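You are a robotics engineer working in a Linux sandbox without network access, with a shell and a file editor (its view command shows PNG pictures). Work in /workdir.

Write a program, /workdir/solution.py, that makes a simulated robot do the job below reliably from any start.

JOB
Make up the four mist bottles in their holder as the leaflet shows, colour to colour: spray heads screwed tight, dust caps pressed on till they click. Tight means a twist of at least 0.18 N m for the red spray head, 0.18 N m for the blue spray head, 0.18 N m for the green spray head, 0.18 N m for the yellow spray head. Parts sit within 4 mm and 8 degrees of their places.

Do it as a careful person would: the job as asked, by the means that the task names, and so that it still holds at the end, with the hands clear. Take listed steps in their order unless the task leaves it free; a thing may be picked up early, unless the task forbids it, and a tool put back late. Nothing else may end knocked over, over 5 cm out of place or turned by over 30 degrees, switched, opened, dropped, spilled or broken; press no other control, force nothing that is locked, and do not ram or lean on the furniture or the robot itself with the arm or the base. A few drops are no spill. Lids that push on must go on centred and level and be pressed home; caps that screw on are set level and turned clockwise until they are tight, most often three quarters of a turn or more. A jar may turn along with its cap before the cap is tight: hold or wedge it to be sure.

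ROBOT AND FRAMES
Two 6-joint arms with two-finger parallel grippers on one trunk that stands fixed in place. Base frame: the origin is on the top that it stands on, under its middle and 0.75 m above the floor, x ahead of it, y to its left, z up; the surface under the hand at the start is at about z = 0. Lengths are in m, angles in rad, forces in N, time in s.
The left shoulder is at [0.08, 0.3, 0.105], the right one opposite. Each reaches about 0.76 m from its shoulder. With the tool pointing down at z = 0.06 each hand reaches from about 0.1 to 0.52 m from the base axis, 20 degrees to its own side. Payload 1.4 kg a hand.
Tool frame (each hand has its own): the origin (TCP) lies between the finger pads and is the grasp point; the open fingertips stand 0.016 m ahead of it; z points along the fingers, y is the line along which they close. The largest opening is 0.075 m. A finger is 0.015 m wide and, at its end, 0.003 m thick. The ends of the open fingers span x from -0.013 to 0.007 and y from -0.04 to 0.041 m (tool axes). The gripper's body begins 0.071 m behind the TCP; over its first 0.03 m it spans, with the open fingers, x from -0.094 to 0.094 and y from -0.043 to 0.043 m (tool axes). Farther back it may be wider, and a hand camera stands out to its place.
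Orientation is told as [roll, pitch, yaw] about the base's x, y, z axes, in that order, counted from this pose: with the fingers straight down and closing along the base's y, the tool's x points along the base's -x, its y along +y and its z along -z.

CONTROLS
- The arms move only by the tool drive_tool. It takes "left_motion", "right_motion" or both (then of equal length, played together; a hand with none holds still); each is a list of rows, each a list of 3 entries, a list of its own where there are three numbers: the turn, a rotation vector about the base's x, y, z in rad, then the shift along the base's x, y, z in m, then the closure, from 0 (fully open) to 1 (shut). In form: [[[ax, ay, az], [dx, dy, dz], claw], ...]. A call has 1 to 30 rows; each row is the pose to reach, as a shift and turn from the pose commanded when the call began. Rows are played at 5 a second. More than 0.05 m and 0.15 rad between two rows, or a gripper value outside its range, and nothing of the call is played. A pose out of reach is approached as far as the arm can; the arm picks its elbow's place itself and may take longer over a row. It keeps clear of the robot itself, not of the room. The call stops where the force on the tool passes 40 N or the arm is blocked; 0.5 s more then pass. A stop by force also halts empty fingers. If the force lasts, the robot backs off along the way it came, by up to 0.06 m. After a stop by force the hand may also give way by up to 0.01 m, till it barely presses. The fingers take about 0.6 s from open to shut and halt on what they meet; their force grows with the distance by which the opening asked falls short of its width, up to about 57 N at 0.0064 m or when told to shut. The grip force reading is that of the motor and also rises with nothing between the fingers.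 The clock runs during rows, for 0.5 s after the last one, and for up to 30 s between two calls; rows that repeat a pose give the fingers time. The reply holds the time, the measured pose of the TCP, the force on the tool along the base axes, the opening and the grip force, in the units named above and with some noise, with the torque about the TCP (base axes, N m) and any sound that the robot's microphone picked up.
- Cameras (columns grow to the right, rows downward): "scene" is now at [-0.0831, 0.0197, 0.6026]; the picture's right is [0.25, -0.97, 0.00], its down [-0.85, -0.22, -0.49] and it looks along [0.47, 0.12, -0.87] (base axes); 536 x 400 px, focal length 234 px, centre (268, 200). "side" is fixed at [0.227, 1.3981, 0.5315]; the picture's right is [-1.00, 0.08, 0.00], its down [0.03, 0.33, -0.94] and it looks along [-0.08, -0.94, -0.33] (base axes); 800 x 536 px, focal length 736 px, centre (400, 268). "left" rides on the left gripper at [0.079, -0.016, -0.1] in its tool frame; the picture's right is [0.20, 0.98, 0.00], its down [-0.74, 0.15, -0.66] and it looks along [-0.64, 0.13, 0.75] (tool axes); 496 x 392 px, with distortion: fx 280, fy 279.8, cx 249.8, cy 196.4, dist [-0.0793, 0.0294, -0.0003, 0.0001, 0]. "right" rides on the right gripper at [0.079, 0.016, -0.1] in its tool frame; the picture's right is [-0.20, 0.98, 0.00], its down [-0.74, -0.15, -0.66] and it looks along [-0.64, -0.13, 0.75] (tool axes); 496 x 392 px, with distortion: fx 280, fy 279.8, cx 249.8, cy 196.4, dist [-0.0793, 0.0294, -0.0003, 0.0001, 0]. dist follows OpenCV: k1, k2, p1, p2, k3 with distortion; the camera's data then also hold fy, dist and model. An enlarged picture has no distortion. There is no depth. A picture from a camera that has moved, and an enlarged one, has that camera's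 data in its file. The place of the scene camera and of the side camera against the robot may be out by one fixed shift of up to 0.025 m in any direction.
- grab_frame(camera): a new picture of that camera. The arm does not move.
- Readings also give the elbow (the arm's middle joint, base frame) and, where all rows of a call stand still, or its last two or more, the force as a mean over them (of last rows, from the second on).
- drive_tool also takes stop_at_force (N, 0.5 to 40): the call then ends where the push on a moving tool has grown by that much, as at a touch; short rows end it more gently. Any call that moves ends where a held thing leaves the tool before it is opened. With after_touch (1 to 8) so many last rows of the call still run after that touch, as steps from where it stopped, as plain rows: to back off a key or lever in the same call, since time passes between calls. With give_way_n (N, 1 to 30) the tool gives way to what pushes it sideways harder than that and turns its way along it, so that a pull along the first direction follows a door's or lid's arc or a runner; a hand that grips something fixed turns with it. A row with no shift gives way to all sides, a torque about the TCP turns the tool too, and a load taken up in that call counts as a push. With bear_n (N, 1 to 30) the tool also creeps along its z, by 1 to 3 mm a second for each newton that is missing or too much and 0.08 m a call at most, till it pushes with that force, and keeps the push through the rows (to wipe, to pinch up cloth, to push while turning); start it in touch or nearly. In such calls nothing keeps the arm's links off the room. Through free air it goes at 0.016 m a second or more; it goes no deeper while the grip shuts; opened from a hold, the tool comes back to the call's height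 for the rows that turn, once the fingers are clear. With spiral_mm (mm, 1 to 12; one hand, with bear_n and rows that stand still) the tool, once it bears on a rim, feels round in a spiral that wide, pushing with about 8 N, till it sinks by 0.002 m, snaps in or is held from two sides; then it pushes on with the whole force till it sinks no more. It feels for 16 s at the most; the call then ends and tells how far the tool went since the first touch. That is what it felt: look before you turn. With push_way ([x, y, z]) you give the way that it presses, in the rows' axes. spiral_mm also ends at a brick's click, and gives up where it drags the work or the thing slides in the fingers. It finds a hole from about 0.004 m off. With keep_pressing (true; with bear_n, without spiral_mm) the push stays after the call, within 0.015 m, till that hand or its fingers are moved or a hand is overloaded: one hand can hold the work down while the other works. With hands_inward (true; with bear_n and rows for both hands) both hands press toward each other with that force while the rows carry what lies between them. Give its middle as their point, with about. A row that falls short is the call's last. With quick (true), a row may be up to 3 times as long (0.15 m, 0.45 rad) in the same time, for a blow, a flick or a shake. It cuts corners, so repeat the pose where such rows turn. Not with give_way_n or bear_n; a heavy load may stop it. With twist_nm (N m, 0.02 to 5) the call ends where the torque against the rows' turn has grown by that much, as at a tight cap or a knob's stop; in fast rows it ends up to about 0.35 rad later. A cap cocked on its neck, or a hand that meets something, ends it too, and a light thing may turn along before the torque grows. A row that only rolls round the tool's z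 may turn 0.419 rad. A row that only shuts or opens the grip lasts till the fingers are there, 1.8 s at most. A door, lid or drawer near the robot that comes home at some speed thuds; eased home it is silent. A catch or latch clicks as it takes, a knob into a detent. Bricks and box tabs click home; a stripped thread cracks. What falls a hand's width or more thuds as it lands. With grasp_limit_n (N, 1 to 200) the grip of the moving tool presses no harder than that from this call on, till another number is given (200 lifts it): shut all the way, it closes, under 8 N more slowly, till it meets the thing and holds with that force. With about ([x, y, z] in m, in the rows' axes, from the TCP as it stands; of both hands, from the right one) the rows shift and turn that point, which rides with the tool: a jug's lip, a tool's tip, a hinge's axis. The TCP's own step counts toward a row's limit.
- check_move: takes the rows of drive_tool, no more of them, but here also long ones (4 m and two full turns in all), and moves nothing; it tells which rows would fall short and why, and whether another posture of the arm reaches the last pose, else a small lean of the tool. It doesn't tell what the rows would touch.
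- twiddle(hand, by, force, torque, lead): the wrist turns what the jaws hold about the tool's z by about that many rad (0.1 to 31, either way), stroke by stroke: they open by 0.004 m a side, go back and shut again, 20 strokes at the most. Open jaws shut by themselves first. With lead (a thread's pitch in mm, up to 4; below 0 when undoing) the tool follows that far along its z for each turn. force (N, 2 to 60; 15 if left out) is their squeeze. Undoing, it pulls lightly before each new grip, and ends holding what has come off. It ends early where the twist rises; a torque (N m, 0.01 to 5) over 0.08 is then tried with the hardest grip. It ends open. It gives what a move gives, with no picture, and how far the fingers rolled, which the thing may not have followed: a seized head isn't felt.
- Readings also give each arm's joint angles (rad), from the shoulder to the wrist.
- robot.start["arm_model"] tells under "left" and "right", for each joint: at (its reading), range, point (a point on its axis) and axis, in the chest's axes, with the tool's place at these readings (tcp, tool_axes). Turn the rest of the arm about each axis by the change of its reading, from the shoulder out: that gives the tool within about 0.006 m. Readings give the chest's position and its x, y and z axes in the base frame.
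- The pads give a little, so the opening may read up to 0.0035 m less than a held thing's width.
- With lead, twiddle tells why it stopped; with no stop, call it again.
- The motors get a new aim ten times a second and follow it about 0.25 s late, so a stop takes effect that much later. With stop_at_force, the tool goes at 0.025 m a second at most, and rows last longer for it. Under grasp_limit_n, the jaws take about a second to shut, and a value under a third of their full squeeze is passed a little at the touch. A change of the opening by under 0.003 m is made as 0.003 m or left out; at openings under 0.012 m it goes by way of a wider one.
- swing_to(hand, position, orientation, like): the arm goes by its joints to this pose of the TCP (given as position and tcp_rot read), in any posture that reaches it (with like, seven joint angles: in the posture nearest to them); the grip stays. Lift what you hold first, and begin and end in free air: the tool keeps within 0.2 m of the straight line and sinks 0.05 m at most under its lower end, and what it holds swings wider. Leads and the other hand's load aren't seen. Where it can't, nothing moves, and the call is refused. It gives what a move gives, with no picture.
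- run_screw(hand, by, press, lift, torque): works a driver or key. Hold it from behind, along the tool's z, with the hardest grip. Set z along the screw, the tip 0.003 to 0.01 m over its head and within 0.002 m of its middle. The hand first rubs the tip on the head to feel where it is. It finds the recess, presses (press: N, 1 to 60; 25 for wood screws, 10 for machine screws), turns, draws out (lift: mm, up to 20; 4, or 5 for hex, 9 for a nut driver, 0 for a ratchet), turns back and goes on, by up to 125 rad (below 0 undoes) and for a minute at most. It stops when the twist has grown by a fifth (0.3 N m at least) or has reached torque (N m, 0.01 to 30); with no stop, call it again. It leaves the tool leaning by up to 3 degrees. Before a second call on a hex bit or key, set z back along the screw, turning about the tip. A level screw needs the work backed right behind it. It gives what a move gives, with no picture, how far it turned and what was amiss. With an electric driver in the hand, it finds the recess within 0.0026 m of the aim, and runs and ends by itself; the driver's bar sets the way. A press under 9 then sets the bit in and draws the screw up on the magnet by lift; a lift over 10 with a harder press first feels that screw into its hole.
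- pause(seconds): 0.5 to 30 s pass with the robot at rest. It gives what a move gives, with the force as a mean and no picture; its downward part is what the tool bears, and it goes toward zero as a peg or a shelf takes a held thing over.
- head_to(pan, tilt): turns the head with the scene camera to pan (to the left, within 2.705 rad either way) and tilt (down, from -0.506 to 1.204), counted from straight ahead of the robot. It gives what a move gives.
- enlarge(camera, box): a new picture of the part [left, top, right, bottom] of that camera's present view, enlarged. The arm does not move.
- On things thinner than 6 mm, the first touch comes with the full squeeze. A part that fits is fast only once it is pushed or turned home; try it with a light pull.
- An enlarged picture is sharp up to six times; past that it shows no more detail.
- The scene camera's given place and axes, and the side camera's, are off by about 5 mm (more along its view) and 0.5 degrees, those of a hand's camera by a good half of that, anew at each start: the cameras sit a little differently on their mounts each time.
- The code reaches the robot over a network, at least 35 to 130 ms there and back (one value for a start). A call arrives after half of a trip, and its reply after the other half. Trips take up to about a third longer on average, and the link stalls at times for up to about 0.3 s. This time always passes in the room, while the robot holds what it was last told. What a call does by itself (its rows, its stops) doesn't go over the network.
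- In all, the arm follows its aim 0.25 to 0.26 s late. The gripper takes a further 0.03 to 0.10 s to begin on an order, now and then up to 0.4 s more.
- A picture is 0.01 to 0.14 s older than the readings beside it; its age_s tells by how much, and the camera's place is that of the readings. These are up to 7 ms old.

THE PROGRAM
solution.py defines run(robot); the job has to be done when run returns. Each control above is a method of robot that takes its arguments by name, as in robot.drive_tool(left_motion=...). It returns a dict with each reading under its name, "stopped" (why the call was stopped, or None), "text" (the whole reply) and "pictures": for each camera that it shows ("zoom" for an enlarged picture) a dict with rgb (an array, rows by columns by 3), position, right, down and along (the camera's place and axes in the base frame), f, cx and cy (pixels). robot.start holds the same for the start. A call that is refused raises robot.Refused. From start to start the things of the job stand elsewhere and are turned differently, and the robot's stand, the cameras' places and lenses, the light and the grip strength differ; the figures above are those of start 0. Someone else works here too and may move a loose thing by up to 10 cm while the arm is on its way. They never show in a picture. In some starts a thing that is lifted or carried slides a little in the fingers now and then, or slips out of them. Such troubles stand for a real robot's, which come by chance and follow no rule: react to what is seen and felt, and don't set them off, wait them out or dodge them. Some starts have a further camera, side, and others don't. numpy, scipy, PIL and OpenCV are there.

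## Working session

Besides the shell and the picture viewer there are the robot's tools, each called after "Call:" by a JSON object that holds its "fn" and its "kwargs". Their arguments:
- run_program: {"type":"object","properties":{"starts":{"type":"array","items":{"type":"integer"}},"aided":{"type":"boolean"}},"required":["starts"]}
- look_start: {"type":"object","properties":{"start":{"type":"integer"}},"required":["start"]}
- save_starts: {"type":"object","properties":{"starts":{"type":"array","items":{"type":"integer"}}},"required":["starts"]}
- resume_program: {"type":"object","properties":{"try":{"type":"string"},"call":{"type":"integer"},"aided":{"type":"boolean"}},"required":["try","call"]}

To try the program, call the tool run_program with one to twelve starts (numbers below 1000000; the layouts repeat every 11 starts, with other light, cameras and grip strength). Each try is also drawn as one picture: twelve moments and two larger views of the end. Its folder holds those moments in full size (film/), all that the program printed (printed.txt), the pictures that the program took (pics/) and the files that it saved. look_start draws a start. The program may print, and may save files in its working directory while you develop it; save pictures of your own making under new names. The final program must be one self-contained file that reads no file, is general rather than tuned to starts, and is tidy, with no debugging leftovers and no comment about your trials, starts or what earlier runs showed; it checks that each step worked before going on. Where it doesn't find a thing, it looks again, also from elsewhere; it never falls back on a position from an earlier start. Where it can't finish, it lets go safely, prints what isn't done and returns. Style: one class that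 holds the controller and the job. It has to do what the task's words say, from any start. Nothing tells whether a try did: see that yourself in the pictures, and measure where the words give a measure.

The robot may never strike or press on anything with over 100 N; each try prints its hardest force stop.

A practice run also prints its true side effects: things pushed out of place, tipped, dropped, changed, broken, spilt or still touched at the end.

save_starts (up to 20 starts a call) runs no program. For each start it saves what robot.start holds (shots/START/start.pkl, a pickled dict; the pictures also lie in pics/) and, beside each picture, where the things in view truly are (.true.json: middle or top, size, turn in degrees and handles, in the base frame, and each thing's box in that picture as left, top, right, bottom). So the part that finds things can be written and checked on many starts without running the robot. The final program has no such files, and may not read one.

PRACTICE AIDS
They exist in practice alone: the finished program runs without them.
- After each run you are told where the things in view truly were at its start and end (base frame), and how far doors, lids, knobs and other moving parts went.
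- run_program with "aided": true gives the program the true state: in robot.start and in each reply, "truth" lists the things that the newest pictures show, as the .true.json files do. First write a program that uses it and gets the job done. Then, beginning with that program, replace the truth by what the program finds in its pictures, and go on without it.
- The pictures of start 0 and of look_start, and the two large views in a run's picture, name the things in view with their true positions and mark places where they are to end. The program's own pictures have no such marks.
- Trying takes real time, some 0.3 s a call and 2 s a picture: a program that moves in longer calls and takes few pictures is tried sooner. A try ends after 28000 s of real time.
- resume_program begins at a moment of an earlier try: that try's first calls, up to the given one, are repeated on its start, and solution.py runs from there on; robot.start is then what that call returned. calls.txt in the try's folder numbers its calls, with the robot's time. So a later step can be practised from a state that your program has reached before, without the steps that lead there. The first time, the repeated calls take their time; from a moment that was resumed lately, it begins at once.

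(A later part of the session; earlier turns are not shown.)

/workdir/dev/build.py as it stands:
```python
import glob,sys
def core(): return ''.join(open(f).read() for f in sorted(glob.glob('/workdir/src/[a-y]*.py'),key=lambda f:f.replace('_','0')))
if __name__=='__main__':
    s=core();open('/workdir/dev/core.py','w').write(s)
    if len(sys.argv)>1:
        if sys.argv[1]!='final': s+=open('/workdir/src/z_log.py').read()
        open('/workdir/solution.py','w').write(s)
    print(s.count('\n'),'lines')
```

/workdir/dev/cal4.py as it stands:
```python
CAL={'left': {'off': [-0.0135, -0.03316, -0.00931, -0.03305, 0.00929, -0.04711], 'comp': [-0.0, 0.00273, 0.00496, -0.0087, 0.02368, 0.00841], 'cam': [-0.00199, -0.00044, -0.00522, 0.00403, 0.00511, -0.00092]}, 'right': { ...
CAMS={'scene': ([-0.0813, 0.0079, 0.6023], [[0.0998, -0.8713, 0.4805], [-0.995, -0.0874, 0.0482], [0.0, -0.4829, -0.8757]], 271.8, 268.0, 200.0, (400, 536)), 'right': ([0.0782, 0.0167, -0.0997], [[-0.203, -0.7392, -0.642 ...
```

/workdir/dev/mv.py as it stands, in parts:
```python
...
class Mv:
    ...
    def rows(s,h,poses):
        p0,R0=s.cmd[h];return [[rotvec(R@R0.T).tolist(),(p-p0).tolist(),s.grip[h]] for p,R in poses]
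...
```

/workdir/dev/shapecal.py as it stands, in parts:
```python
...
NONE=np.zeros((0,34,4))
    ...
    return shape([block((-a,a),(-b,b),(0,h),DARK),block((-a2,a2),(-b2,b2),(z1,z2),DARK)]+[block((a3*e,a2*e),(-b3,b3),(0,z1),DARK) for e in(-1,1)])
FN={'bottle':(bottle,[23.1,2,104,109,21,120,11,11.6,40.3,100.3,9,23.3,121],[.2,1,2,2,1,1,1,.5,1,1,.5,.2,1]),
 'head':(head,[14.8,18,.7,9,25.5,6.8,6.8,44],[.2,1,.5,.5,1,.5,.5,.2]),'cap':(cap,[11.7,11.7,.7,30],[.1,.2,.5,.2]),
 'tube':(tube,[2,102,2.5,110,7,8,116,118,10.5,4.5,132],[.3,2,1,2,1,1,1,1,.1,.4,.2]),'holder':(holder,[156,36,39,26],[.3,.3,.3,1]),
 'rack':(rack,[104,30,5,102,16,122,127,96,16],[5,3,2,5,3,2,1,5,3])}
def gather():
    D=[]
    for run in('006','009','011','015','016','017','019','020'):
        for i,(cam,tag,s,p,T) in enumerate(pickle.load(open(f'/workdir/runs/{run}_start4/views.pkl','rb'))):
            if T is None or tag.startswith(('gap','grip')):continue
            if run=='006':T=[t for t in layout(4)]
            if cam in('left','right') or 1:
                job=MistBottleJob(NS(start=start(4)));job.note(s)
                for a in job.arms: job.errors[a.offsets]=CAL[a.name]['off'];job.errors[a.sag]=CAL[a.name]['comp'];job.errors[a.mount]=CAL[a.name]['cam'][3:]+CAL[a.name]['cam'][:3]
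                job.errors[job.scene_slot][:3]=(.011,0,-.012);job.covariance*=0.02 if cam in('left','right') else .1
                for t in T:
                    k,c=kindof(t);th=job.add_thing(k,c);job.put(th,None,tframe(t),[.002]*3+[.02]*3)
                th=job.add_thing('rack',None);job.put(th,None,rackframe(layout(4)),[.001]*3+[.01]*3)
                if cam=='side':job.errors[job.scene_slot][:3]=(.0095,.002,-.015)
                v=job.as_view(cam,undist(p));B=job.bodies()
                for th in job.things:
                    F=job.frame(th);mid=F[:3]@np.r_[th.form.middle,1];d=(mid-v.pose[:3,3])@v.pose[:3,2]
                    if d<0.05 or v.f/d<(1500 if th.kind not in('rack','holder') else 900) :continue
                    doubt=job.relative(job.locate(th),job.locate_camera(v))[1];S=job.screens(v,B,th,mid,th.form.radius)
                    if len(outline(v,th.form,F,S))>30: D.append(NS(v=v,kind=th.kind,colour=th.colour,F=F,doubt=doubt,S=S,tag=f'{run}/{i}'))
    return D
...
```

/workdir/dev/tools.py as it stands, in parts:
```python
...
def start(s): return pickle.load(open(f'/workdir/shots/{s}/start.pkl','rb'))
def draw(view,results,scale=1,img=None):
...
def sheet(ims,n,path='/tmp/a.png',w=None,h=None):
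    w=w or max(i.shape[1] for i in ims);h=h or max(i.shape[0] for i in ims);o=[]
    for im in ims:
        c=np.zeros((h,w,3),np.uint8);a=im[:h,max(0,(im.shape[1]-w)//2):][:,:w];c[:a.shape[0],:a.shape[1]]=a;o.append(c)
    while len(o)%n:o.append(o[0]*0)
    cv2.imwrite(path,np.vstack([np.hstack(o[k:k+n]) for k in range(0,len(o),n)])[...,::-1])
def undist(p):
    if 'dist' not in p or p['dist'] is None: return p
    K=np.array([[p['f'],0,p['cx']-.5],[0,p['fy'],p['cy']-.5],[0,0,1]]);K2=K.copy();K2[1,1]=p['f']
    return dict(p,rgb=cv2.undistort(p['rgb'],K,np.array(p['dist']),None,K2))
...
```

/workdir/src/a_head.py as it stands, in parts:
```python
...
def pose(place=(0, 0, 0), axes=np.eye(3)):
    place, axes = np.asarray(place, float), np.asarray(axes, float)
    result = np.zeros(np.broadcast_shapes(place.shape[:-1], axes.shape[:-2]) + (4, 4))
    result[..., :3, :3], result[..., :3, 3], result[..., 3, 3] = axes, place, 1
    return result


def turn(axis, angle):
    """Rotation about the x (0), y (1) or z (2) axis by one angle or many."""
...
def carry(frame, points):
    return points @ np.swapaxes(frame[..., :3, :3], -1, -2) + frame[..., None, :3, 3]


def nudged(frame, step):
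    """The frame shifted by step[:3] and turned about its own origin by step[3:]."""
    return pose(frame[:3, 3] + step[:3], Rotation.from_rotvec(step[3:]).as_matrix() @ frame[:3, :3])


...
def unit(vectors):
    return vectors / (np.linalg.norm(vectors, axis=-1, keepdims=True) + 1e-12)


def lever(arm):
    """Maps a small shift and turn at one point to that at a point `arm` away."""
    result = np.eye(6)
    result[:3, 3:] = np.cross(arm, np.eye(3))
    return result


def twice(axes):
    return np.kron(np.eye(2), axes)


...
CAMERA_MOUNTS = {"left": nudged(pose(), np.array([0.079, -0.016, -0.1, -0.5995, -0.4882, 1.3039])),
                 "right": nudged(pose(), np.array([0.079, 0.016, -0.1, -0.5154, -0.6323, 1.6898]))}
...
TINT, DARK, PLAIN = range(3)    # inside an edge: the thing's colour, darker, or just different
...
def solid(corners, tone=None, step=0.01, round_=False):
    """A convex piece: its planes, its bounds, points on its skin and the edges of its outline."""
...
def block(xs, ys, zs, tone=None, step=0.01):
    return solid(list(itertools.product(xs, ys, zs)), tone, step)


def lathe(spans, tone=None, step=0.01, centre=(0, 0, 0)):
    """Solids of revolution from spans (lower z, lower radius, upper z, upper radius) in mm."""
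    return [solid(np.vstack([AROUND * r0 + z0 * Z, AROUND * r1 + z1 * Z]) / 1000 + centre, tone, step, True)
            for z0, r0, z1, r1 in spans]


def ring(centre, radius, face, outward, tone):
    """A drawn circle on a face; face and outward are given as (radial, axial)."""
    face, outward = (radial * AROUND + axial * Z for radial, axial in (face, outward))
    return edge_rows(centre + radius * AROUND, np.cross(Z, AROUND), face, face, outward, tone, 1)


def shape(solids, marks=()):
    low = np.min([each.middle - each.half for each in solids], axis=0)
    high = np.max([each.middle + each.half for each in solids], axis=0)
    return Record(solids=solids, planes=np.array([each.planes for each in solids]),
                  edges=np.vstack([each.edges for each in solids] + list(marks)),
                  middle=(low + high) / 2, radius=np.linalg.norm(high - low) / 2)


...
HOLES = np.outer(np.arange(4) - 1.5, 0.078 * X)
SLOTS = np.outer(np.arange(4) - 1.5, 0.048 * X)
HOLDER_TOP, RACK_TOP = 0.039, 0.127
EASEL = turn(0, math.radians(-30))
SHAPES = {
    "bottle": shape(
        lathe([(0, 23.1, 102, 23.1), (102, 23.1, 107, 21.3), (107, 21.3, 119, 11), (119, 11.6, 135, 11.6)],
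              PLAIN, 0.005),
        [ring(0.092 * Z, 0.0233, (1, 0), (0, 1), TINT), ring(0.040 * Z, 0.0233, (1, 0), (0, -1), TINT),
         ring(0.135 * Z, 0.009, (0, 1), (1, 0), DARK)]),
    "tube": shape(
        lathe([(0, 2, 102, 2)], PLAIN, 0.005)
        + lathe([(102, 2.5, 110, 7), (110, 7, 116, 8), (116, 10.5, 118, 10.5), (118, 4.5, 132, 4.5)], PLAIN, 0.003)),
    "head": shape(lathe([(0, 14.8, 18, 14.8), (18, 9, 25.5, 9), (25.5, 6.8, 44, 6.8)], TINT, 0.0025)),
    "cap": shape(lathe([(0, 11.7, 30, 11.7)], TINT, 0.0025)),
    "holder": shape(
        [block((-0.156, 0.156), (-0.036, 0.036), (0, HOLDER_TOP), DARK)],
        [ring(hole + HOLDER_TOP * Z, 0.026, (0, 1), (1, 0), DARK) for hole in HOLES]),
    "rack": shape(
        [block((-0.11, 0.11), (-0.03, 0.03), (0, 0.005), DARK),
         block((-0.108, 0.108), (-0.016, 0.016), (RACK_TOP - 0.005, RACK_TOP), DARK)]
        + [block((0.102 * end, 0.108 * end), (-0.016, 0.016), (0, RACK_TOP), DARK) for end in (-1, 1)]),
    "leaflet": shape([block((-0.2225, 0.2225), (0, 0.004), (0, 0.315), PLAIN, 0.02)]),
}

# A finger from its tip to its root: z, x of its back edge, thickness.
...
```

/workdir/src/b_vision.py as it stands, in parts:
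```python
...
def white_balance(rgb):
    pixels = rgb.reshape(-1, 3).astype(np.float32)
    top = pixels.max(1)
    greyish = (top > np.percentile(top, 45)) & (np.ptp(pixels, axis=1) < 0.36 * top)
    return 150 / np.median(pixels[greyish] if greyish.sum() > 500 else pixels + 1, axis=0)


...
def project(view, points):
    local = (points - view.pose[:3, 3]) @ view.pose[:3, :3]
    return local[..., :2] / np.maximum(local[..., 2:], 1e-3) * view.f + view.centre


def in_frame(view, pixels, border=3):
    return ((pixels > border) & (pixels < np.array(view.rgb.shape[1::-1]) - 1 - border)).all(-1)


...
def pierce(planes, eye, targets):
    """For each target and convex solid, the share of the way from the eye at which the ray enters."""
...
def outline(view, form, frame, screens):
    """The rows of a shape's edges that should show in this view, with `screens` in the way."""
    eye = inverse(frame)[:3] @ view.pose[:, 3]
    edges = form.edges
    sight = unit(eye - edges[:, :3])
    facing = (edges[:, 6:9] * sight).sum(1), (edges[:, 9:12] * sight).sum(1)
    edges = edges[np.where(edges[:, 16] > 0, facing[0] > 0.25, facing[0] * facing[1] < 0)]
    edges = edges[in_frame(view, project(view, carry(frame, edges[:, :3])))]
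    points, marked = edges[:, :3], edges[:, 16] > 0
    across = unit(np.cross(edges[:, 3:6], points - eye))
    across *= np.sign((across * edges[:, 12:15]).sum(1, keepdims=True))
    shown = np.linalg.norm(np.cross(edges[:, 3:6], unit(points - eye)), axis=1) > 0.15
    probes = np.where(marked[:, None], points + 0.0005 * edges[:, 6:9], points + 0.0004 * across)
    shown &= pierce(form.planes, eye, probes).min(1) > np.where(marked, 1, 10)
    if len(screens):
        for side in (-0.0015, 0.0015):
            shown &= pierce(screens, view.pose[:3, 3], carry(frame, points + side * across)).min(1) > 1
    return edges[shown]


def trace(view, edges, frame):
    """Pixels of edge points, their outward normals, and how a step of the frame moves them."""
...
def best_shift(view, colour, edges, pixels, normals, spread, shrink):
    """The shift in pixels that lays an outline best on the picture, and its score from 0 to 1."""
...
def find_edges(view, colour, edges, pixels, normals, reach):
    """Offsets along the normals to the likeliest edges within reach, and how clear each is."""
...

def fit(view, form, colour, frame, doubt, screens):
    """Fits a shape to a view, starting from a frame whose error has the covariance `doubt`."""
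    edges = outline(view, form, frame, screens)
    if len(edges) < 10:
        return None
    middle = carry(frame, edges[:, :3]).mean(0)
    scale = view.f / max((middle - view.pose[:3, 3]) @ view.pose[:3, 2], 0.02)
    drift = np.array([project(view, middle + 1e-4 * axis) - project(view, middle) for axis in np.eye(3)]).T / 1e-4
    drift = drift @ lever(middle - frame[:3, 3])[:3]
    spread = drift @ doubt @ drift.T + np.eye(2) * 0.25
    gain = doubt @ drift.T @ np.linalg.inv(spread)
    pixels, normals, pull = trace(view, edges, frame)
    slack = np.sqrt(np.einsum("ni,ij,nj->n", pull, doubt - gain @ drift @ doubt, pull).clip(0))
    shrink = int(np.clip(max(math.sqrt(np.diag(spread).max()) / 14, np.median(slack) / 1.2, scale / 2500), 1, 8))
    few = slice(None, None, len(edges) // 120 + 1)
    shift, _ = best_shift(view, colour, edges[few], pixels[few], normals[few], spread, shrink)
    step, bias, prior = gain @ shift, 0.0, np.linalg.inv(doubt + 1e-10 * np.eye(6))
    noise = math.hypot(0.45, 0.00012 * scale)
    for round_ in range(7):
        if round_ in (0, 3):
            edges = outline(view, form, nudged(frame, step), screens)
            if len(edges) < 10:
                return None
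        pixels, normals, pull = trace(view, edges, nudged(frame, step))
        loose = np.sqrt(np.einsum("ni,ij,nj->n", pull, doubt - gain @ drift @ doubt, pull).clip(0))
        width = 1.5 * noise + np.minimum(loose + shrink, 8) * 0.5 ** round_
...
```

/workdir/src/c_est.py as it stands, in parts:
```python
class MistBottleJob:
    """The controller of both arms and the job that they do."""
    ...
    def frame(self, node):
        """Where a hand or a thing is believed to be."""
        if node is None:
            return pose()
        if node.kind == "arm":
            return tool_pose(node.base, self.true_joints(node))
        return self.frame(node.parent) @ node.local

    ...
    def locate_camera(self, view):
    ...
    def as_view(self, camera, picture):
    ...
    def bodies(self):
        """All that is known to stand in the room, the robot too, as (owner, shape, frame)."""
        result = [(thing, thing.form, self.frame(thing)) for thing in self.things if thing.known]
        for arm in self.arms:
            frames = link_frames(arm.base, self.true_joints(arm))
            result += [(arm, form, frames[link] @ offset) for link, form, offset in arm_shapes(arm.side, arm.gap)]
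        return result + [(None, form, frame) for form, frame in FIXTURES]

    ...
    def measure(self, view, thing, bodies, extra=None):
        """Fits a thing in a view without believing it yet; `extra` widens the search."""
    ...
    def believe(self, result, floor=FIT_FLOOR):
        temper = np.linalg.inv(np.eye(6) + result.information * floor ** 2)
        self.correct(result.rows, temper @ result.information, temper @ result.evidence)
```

View /tmp/a.png

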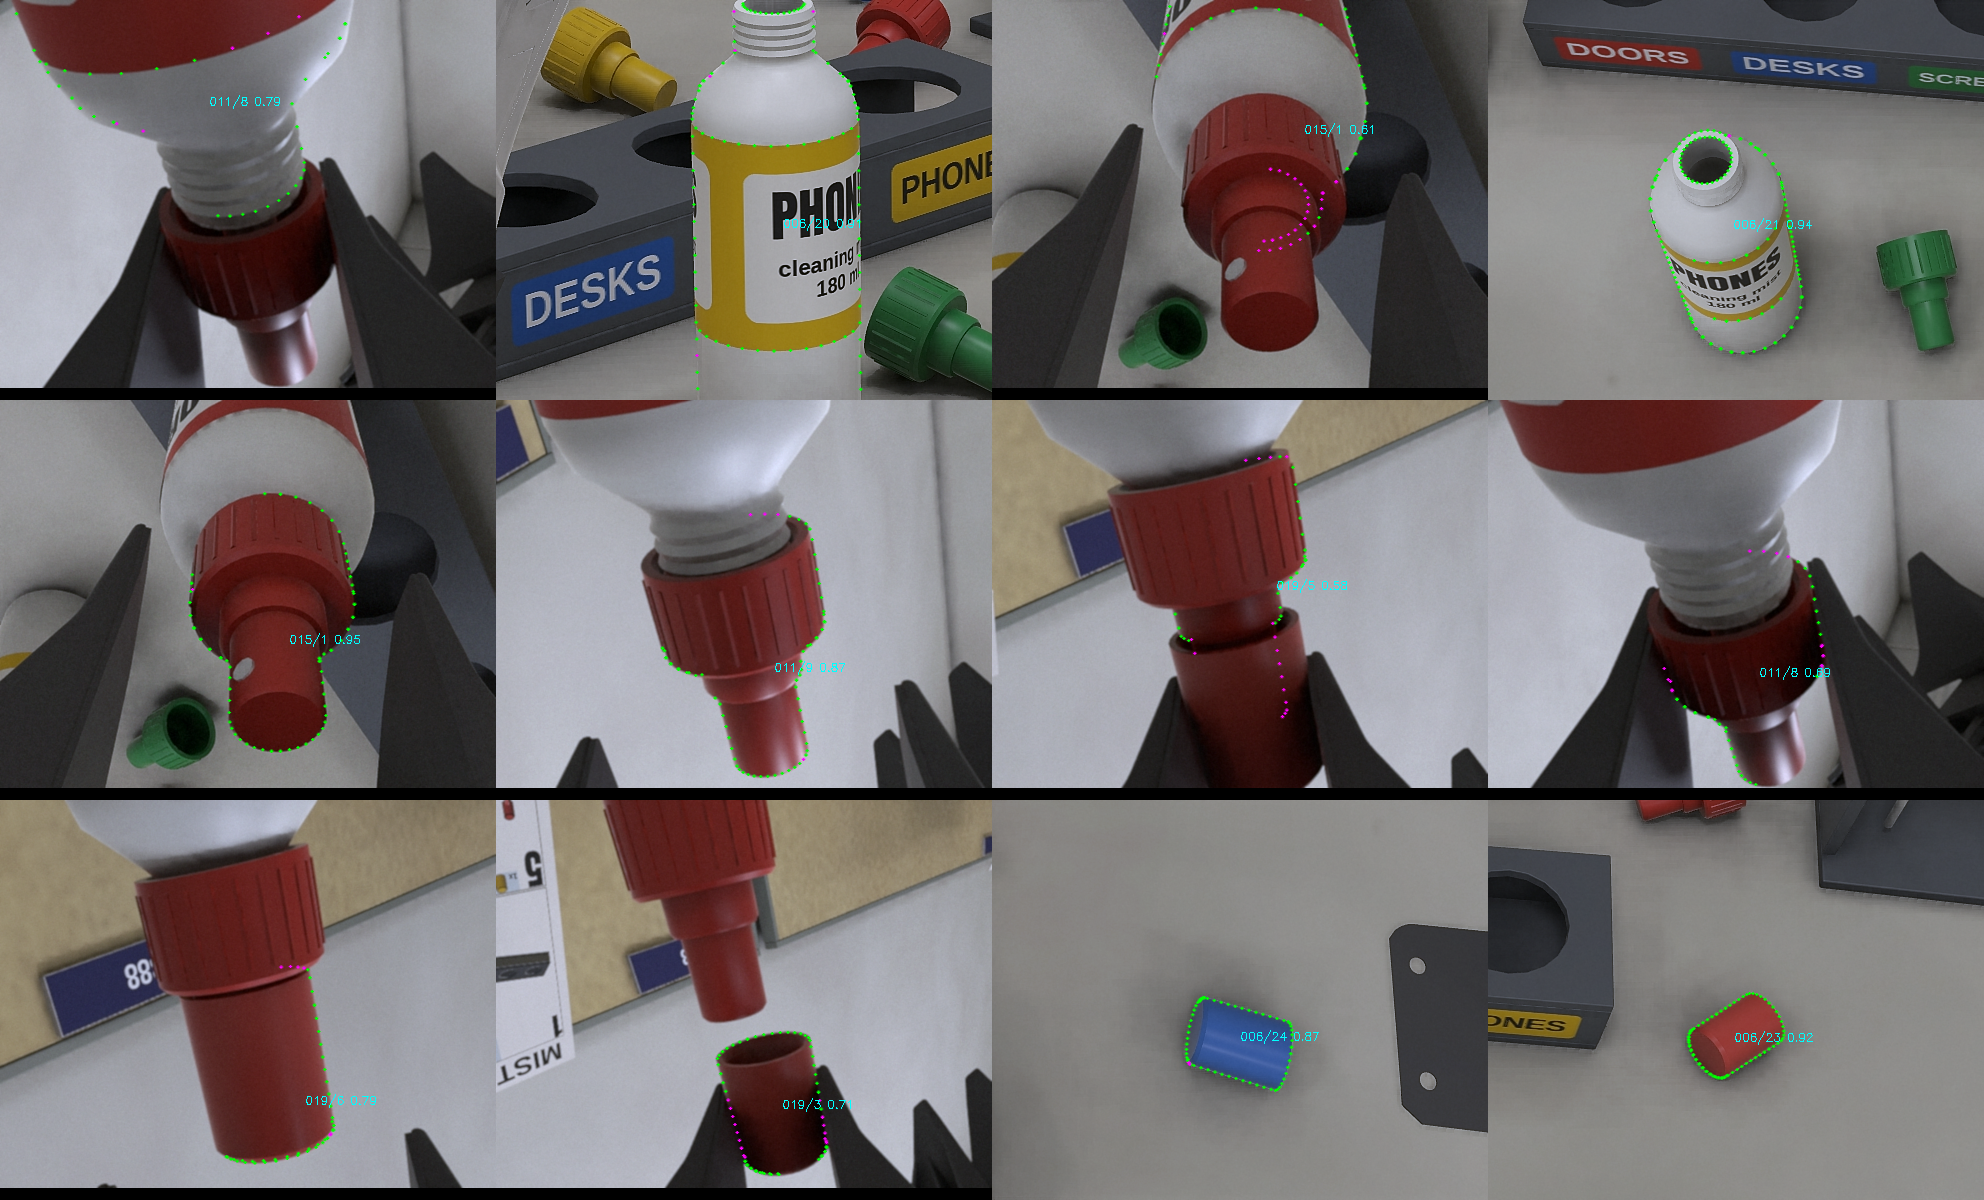

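```bash
cd /workdir/dev; time python shapecal.py tube holder rack
```

```text
tube 27 28 0.681 [  1.99 102.89   3.01 110.08   6.78   7.58 116.52 117.96  10.41   4.68 131.96]
tube 28 28 0.68 [  2.02 103.37   3.25 110.11   6.69   7.34 116.87 117.79  10.45   4.79 131.95]
tube 26 28 0.702 [  2.03 103.67   3.42 110.05   6.63   7.23 117.05 117.79  10.46   4.88 131.93]
tube 26 28 0.715 [  2.03 103.93   3.57 110.05   6.59   7.13 117.2  117.83  10.47   4.92 131.93]
tube 25 28 0.713 [  2.06 103.99   3.57 110.11   6.56   7.05 117.37 117.83  10.44   4.96 131.93]
   sd [0.03 0.24 0.11 0.23 0.06 0.16 0.22 0.22 0.07 0.03 0.19]
holder 15 19 0.619 [157.87  36.06  38.77  24.92]
holder 16 19 0.817 [158.87  36.29  38.84  24.74]
holder 16 19 0.899 [159.2   36.39  38.94  24.73]
holder 16 19 0.91 [159.26  36.4   38.98  24.73]
holder 16 19 0.911 [159.26  36.4   39.    24.73]
   sd [0.09 0.07 0.1  0.03]
rack 8 8 0.765 [102.49  29.52   5.7  100.89  15.84 123.17 128.38  95.01  15.68]
rack 8 8 0.804 [101.23  29.41   6.54 100.22  15.87 123.68 128.86  94.3   15.63]
rack 8 8 0.807 [100.19  29.94   5.17 100.02  15.96 123.2  128.17  94.15  15.68]
rack 8 8 0.843 [ 99.92  29.85   5.31  99.87  15.98 123.13 128.02  94.02  15.65]
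rack 8 8 0.854 [ 99.82  29.84   5.28  99.78  15.98 122.99 127.88  93.96  15.64]
   sd [0.28 0.19 0.45 0.28 0.14 0.39 0.37 0.28 0.16]
real	0m27.808s
user	0m30.805s
sys	0m0.598s
```

View /tmp/a.png

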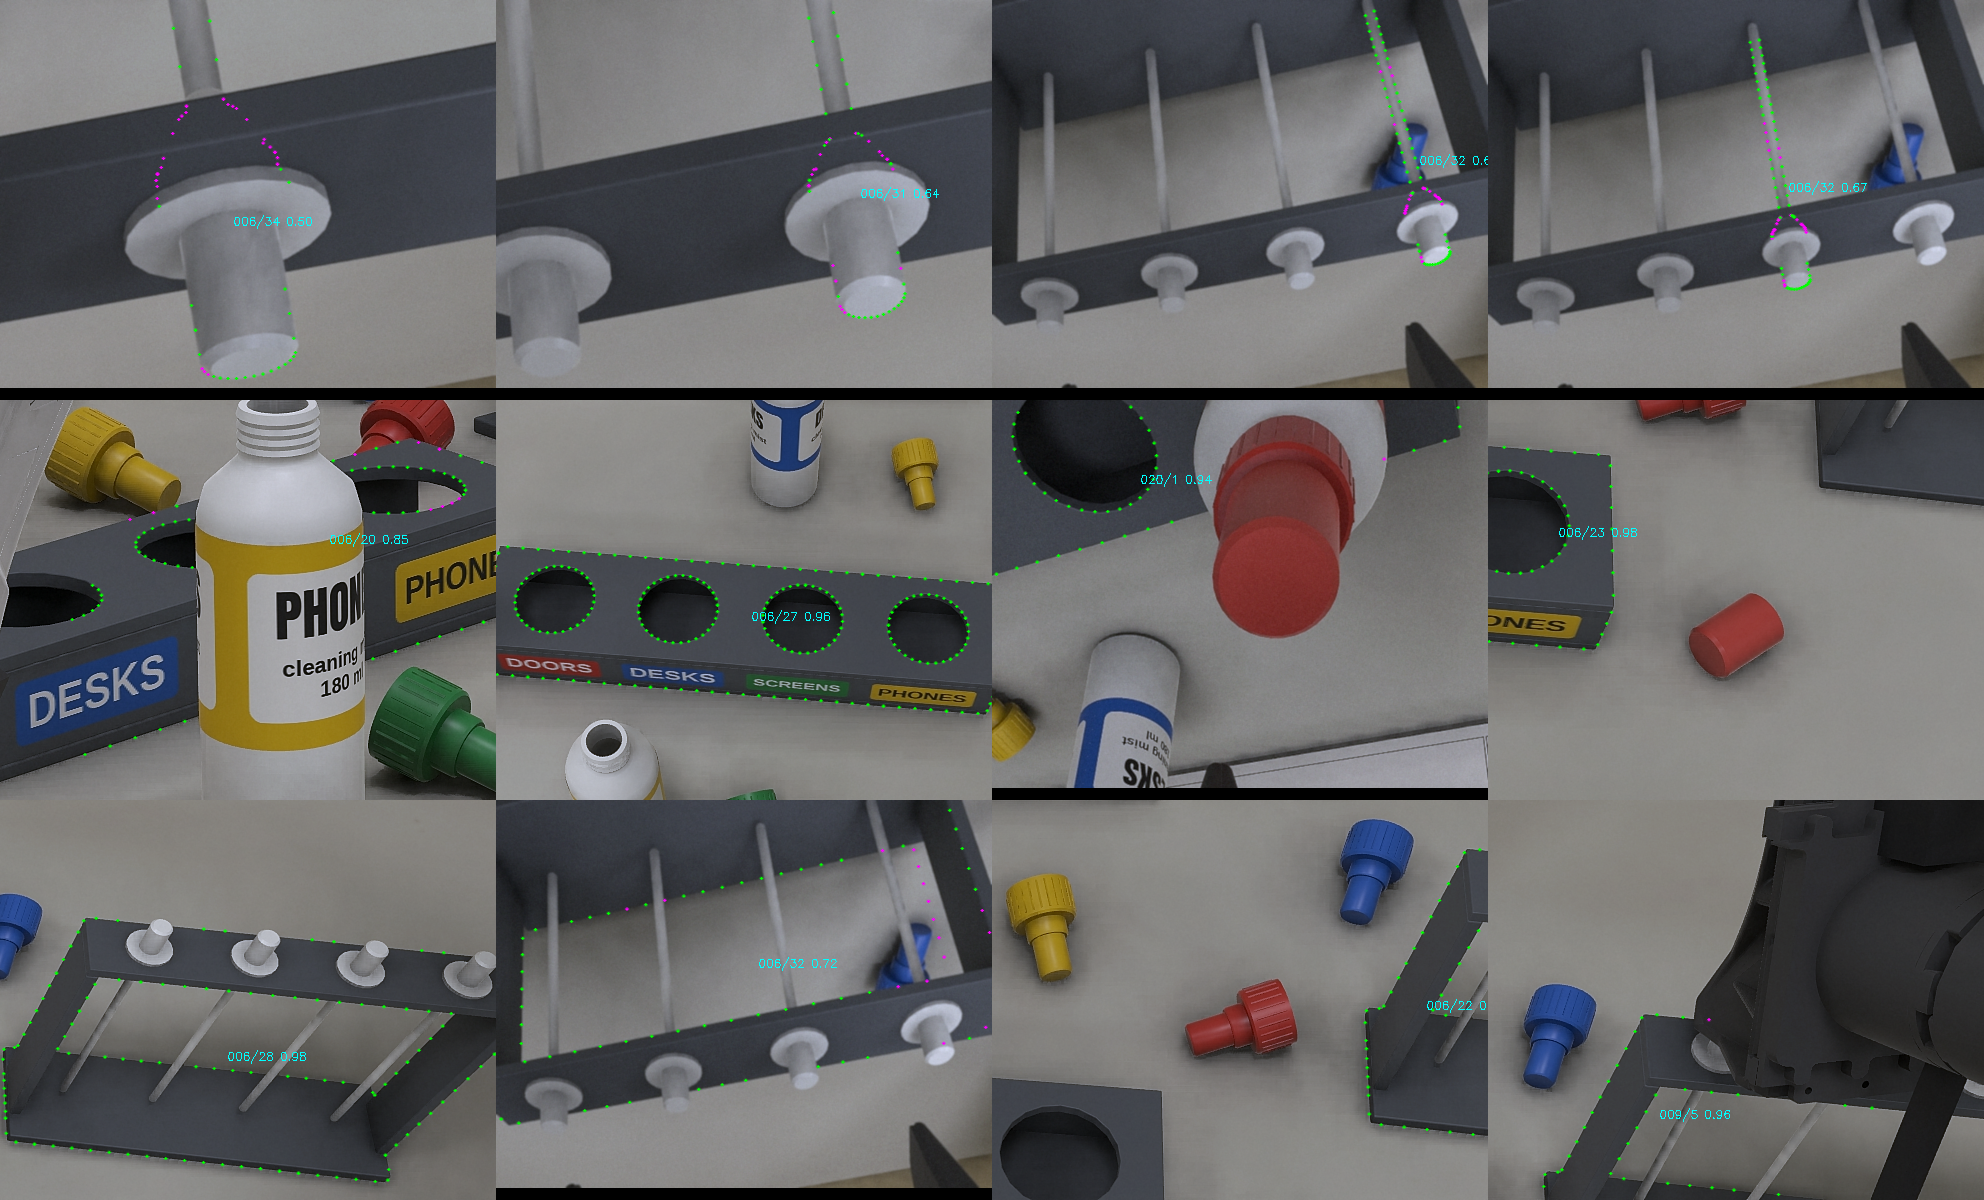

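```bash
cd /workdir/src; python - <<'E'
import re
s=open('a_head.py').read()
i=s.index('HOLDER_TOP, RACK_TOP');j=s.index('    "leaflet": shape(')
s=s[:i]+'''HOLDER_TOP, RACK_TOP = 0.039, 0.127
EASEL = turn(0, math.radians(-30))
SHAPES = {
    "bottle": shape(
        lathe([(0, 20, 3, 23), (3, 23, 104, 23), (104, 23, 110.5, 21.1), (110.5, 21.1, 121, 10.3),
               (121, 10.9, 135, 10.9)], PLAIN, 0.005),
        [ring(0.102 * Z, 0.0232, (1, 0), (0, 1), TINT), ring(0.042 * Z, 0.0232, (1, 0), (0, -1), TINT),
         ring(0.135 * Z, 0.0084, (0, 1), (1, 0), DARK)]),
    "tube": shape(
        lathe([(0, 2, 104, 2)], PLAIN, 0.004)
        + lathe([(104, 3.5, 110, 6.6), (110, 6.6, 116, 7), (116, 10.5, 117.6, 10.5), (117.6, 5, 131.6, 5)],
                PLAIN, 0.003)),
    "head": shape(lathe([(0, 15, 16, 15), (16, 15, 17.4, 13.6), (17.4, 9.3, 25.1, 9.3), (25.1, 7.5, 43.4, 7.4)],
                        TINT, 0.0025)),
    "cap": shape(lathe([(0, 11.7, 29.3, 11.5), (29.3, 11.5, 30, 10.8)], TINT, 0.0025)),
    "holder": shape(
        [block((-0.1593, 0.1593), (-0.0363, 0.0363), (0, HOLDER_TOP), DARK)],
        [ring(hole + HOLDER_TOP * Z, 0.0247, (0, 1), (1, 0), DARK) for hole in HOLES]),
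    "rack": shape(
        [block((-0.1, 0.1), (-0.03, 0.03), (0, 0.005), DARK),
         block((-0.1, 0.1), (-0.016, 0.016), (RACK_TOP - 0.005, RACK_TOP), DARK)]
        + [block((0.094 * end, 0.1 * end), (-0.016, 0.016), (0, RACK_TOP), DARK) for end in (-1, 1)]),
'''+s[j:]
open('a_head.py','w').write(s)
s=open('b_vision.py').read()
s=s.replace('''        for side in (-0.0015, 0.0015):
            shown &= pierce(screens, view.pose[:3, 3], carry(frame, points + side * across)).min(1) > 1
''','''        for side in (-0.001, 0.001):
            probes = carry(frame, points + side * across + 0.004 * unit(eye - points))
            shown &= pierce(screens, view.pose[:3, 3], probes).min(1) > 1
''')
open('b_vision.py','w').write(s)
s=open('../dev/shapecal.py').read()
s=s.replace('''B=job.bodies()
''','''B=job.bodies()
                for th in sorted(job.things,key=lambda t:['head','cap','rack','holder','bottle','tube'].index(t.kind)):
                    r=job.measure(v,th,B)
                    if r and r.quality>.6 and r.surprise<40: job.believe(r);B=job.bodies()
                v.pose=job.locate_camera(v)[0]
''').replace("job.locate_camera(v))[1];","job.locate_camera(v))[1]+np.diag(np.square([.002]*3+[.01]*3));")
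s=s.replace("[23.1,2,104,109,21,120,11,11.6,40.3,100.3,9,23.3,121]","[23,3,104,110.5,21.1,121,10.3,10.9,42,102,8.4,23.2,121]").replace("[14.8,18,.7,9,25.5,6.8,6.8,44]","[15,17.4,1.4,9.3,25.1,7.5,7.4,43.4]").replace("[11.7,11.7,.7,30]","[11.7,11.5,.7,30]").replace("[2,102,2.5,110,7,8,116,118,10.5,4.5,132]","[2,104,3.5,110,6.6,7,116,117.6,10.5,5,131.6]").replace("[156,36,39,26]","[159.3,36.3,39,24.7]").replace("[104,30,5,102,16,122,127,96,16]","[100,30,5,100,16,122,127,94,16]")
open('../dev/shapecal.py','w').write(s)
E
cd ../dev; python build.py; python shapecal.py tube rack head bottle | awk 'NR%6==5||NR%6==0'; python shapecal.py tube >/dev/null
```

```text
663 lines
tube 28 29 0.836 [  2.   104.77   3.66 110.32   6.28   6.9  117.74 117.73  10.62   4.89 131.64]
   sd [0.02 0.2  0.1  0.22 0.07 0.16 0.17 0.16 0.03 0.03 0.16]
rack 8 8 0.9 [ 99.4   29.74   5.28  99.33  15.91 122.62 127.44  93.57  15.62]
   sd [0.24 0.18 0.43 0.24 0.12 0.37 0.35 0.24 0.15]
head 31 33 0.86 [14.99 17.44  1.44  9.29 24.96  7.49  7.38 43.29]
   sd [0.03 0.08 0.08 0.03 0.06 0.04 0.03 0.07]
bottle 25 28 0.857 [ 23.07   3.55 104.16 110.84  21.11 121.17  10.47  10.96  42.26 102.03   8.44  23.23 122.81]
   sd [0.04 0.13 0.13 0.09 0.06 0.7  0.72 0.05 0.1  0.07 0.03 0.06 0.17]
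```

View /tmp/a.png

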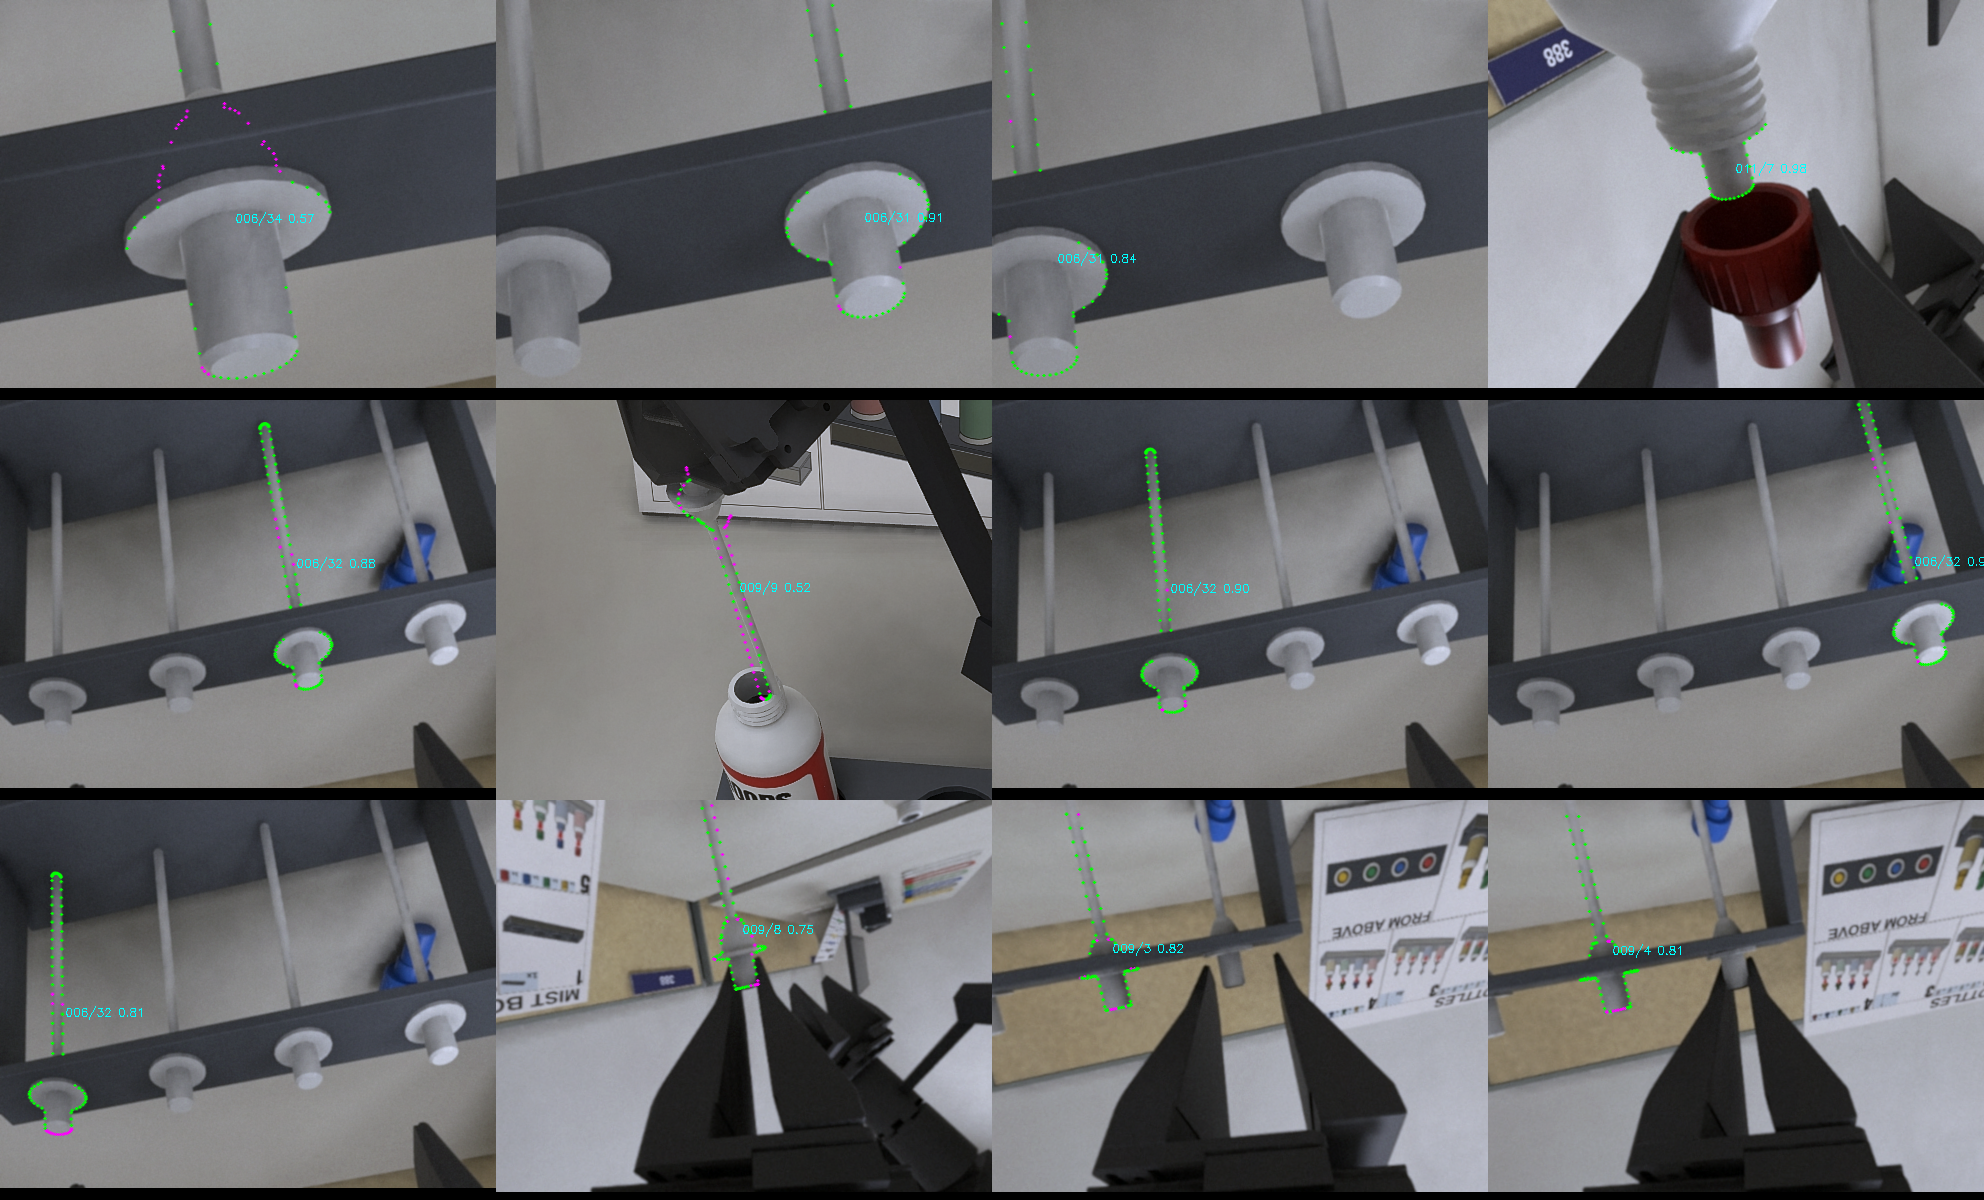

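```bash
cd /workdir/src; python - <<'E'
s=open('b_vision.py').read()
i=s.index('def fit(');j=s.index('    noise = math.hypot(0.45')
s=s[:i]+'''def rough_fit(view, colour, edges, frame, doubt):
    """Tries shifts, and turns where they matter; gives a step, its score and the doubt left."""
    edges = edges[::len(edges) // 120 + 1]
    middle = carry(frame, edges[:, :3]).mean(0)
    drift = np.array([project(view, middle + 1e-4 * axis) - project(view, middle) for axis in np.eye(3)]).T / 1e-4
    drift = drift @ lever(middle - frame[:3, 3])[:3]
    spread = drift @ doubt @ drift.T + np.eye(2) * 0.25
    gain = doubt @ drift.T @ np.linalg.inv(spread)
    rest = doubt - gain @ drift @ doubt
    pull = trace(view, edges, frame)[2]
    sizes, ways = np.linalg.eigh(pull @ rest @ pull.T / len(pull))
    sizes = np.sqrt(sizes.clip(1e-9))
    way = rest @ pull.T @ ways[:, -1] / sizes[-1] / math.sqrt(len(pull))
    shrink = int(np.clip(max(math.sqrt(np.diag(spread).max()) / 14, sizes[-1] / 3, sizes[-2] / 1.2), 1, 8))
    count = min(int(2.4 * sizes[-1] / shrink), 7)
    tries = []
    for share in np.linspace(-2.6, 2.6, 2 * count + 1) if count > 1 else [0]:
        pixels, normals, _ = trace(view, edges, nudged(frame, share * way))
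        inside = in_frame(view, pixels)
        if inside.sum() >= 5:
            shift, score = best_shift(view, colour, edges[inside], pixels[inside], normals[inside], spread, shrink)
            tries.append((score * inside.mean() - 0.012 * share ** 2, share * way + gain @ shift))
    score, step = max(tries, key=lambda each: each[0], default=(0, np.zeros(6)))
    return step, score, rest - np.outer(way, way) * (1 - (1.3 / count) ** 2 if count > 1 else 0), shrink


def fit(view, form, colour, frame, doubt, screens):
    """Fits a shape to a view, starting from a frame whose error has the covariance `doubt`."""
    edges = outline(view, form, frame, screens)
    if len(edges) < 10:
        return None
    scale = view.f / max((carry(frame, edges[:, :3]).mean(0) - view.pose[:3, 3]) @ view.pose[:3, 2], 0.02)
    step, _, rest, shrink = rough_fit(view, colour, edges, frame, doubt)
    bias, prior = 0.0, np.linalg.inv(doubt + 1e-10 * np.eye(6))
'''+s[j:]
s=s.replace('pull, doubt - gain @ drift @ doubt, pull).clip(0))\n        width','pull, rest, pull).clip(0))\n        width')
open('b_vision.py','w').write(s)
s=open('a_head.py').read()
s=s.replace("[(0, 2, 104, 2)]","[(0, 2, 104.7, 2)]").replace("(104, 3.5, 110, 6.6), (110, 6.6, 116, 7), (116, 10.5, 117.6, 10.5), (117.6, 5, 131.6, 5)","(104.7, 3.6, 110.3, 6.3), (110.3, 6.3, 116, 6.8), (116, 10.5, 117.7, 10.5), (117.7, 4.9, 131.6, 4.9)")
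s=s.replace("(0, 20, 3, 23), (3, 23, 104, 23), (104, 23, 110.5, 21.1), (110.5, 21.1, 121, 10.3),","(0, 19.7, 3.3, 23), (3.3, 23, 104, 23), (104, 23, 110.7, 21.1), (110.7, 21.1, 121, 10.4),").replace("(121, 10.9, 135, 10.9)","(121, 10.4, 123, 10.4), (123, 11, 135, 11)")
s=s.replace("(-0.1, 0.1), (-0.03, 0.03)","(-0.0995, 0.0995), (-0.03, 0.03)").replace("block((-0.1, 0.1), (-0.016","block((-0.0995, 0.0995), (-0.016").replace("(0.094 * end, 0.1 * end)","(0.0936 * end, 0.0995 * end)")
open('a_head.py','w').write(s)
E
cd ../dev; python build.py
cat > fingercal.py <<'E'
from shapecal import *
import shapecal
ZS=[16,8,-2,-14,-28,-42]
def jaws(p,gap):
    n=len(ZS);back=p[:n]/1000;th=p[n:2*n]/1000;fr=p[2*n:3*n]/1000;zs=np.array(ZS)/1000.;zs[0]=p[-2]/1000;S=[]
    for s in(-1,1):
        sec=lambda i:list(itertools.product((back[i],fr[i]),(s*(gap/2+p[-1]/1000),s*(gap/2+p[-1]/1000+th[i])),(zs[i],)))
        S+=[solid(sec(i)+sec(i+1),DARK,0.003) for i in range(n-1)]
    f=shape(S);f.edges=f.edges[f.edges[:,2]>ZS[-1]/1000+.001];return f
D=[]
job=MistBottleJob(NS(start=start(0)))
def add(cam,p,gap,g):
    job.gains[cam]=white_balance(p['rgb']);v=job.as_view(cam,undist(p));v.pose=CAMERA_MOUNTS[cam];D.append(NS(v=v,gap=round(gap,4),g=(g,cam),cam=cam))
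for s in range(31):
    st=start(s)
    for cam in('left','right'): add(cam,st['pictures'][cam],.075,s)
for run,g in(('022_start32',32),('022_start39',39),('006_start4',4)):
    for cam,tag,s,p,T in pickle.load(open(f'/workdir/runs/{run}/views.pkl','rb')):
        if (tag=='fingers' or tag.startswith('gap')) and s[cam+'_finger_gap']>.012: add(cam,p,s[cam+'_finger_gap'],g)
p0=np.r_[np.interp(ZS,[-55,-40,-25,-10,16],[-94,-61,-42,-29,-8]),np.interp(ZS,[-55,-40,-25,-10,16],[33,20,12,7,3]),[6]*6,16,0];sg=np.r_[[5]*6,[2]*6,[1]*6,.3,.3];p=p0.copy()
sig=np.array([.002,.002,.003,.005,.005,.005]);groups=sorted({d.g for d in D});M={g:np.zeros(6) for g in groups}
for it in range(7):
    cache={};key=lambda e:np.c_[e[:,:3],abs(e[:,3:6])*.001];blocks={g:[np.zeros((6+len(p),)*2),np.zeros(6+len(p))] for g in groups};Q=[];ims=[]
    for d in D:
        if d.gap not in cache:
            form=jaws(p,d.gap);dX=[]
            for j in range(len(p)):
                q=p.copy();q[j]+=.003;e=jaws(q,d.gap).edges;idx=cKDTree(key(e)).query(key(form.edges))[1];x=(e[idx,:3]-form.edges[:,:3])/.003;x[np.linalg.norm(x,axis=1)>.003]=0;dX.append(x)
            cache[d.gap]=form,np.array(dX),cKDTree(key(form.edges))
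        form,dX,tree=cache[d.gap];cam=CAMERA_MOUNTS[d.cam];rows=-lever(-cam[:3,3])@twice(cam[:3,:3]);doubt=rows@np.diag(sig**2)@rows.T
        if it<2:
            r=fit(d.v,form,None,pose(),doubt,NONE);M[d.g]=np.linalg.solve(rows,r.step)
        F=nudged(pose(),rows@M[d.g]);e=outline(d.v,form,F,NONE);px,nr,pull=trace(d.v,e,F);off,cl=find_edges(d.v,None,e,px,nr,np.full(len(px),3+8*.6**it))
        w=cl/(1+(off/(1+5*.5**it))**2)**2/.5**2*min(1,60/len(px));J=np.c_[pull@rows,np.einsum('jnk,nk->nj',dX[:,tree.query(key(e))[1]],pull[:,:3])]
        blocks[d.g][0]+=(J.T*w)@J;blocks[d.g][1]+=(J.T*w)@off;good=cl*np.exp(-.5*off**2);Q.append(good.mean())
        if it==6 and (d.g[0] in(0,1) or d.g[0]==32 and d.v.f>300):ims.append(draw(d.v,[('',NS(pixels=px,good=good,quality=good.mean()))]))
    A=np.diag(1/sg**2);b=(p0-p)/sg**2
    for g,(H,h) in blocks.items():
        H[:6,:6]+=np.diag(1/sig**2);h[:6]-=M[g]/sig**2;K=np.linalg.solve(H[:6,:6],H[:6,6:]).T;A+=H[6:,6:]-K@H[:6,6:];b+=h[6:]-K@h[:6]
    dp=np.linalg.solve(A,b);p+=dp
    for g,(H,h) in blocks.items():M[g]=M[g]+np.linalg.solve(H[:6,:6],h[:6]-H[:6,6:]@dp)
    print(np.mean(Q).round(3),p.round(2))
print(np.sqrt(np.diag(np.linalg.inv(A))).round(2))
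for cam in('left','right'):
    m=np.array([M[g] for g in groups if g[1]==cam])*1e3;print(cam,m.mean(0),m.std(0))
for g in groups:
    if g[0] in(4,32,39):print(g,M[g]*1e3)
sheet(ims,4,w=496,h=392)
E
time python fingercal.py
```

```text
680 lines
0.522 [ -6.01 -15.   -22.47 -30.15 -38.75 -49.35   2.61   3.8    5.61   7.56  13.29  18.6    5.37   6.32   5.99   6.92   7.15   7.46  17.81   0.47]
0.816 [ -6.17 -14.94 -22.41 -29.95 -39.21 -47.47   2.6    3.48   5.32   6.83  12.15  17.6    4.78   6.25   5.91   7.07   7.66   8.05  17.44   0.66]
0.814 [ -5.79 -13.91 -21.55 -29.11 -38.56 -46.85   2.59   3.32   5.21   6.8   12.17  17.65   5.02   6.49   6.17   7.08   7.59   7.96  16.62   0.65]
0.846 [ -5.66 -13.35 -21.15 -28.72 -38.19 -46.57   2.58   3.23   5.13   6.74  12.03  17.57   5.14   6.56   6.28   7.06   7.63   7.94  16.13   0.64]
0.851 [ -5.59 -12.91 -20.84 -28.43 -37.88 -46.47   2.56   3.17   5.06   6.71  11.91  17.5    5.23   6.61   6.37   7.04   7.67   7.95  15.75   0.64]
0.853 [ -5.52 -12.53 -20.56 -28.17 -37.62 -46.49   2.55   3.13   5.01   6.7   11.83  17.47   5.31   6.65   6.44   7.02   7.7    7.94  15.43   0.63]
0.849 [ -5.52 -12.34 -20.42 -28.05 -37.49 -46.68   2.55   3.09   4.98   6.69  11.76  17.43   5.34   6.68   6.47   7.01   7.72   7.94  15.26   0.63]
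[0.28 0.27 0.25 0.25 0.25 0.27 0.04 0.05 0.04 0.05 0.08 0.1  0.24 0.24 0.24 0.24 0.24 0.25 0.07 0.02]
left [-0.482  1.062 -1.795 -0.537 -0.804 -6.224] [1.303 1.508 3.203 2.834 1.79  2.523]
right [ 0.039  0.807 -0.572  0.403 -0.373  6.104] [1.747 2.076 3.835 2.886 2.344 2.744]
(4, 'left') [ 0.734 -0.328 -1.849  4.492 -5.433 -6.715]
(4, 'right') [-1.089 -1.287  5.294  2.201  4.22   7.317]
(32, 'left') [ 0.801  3.94  -0.636  6.614 -2.838 -2.123]
(32, 'right') [ 0.468  0.558 -1.367  5.084  2.089  1.892]
(39, 'left') [ 0.615 -0.762  2.32   3.985 -5.192 -3.173]
(39, 'right') [-1.252  1.771 -6.213  1.77   4.217  5.089]
real	0m52.708s
user	0m59.521s
sys	0m0.963s
```

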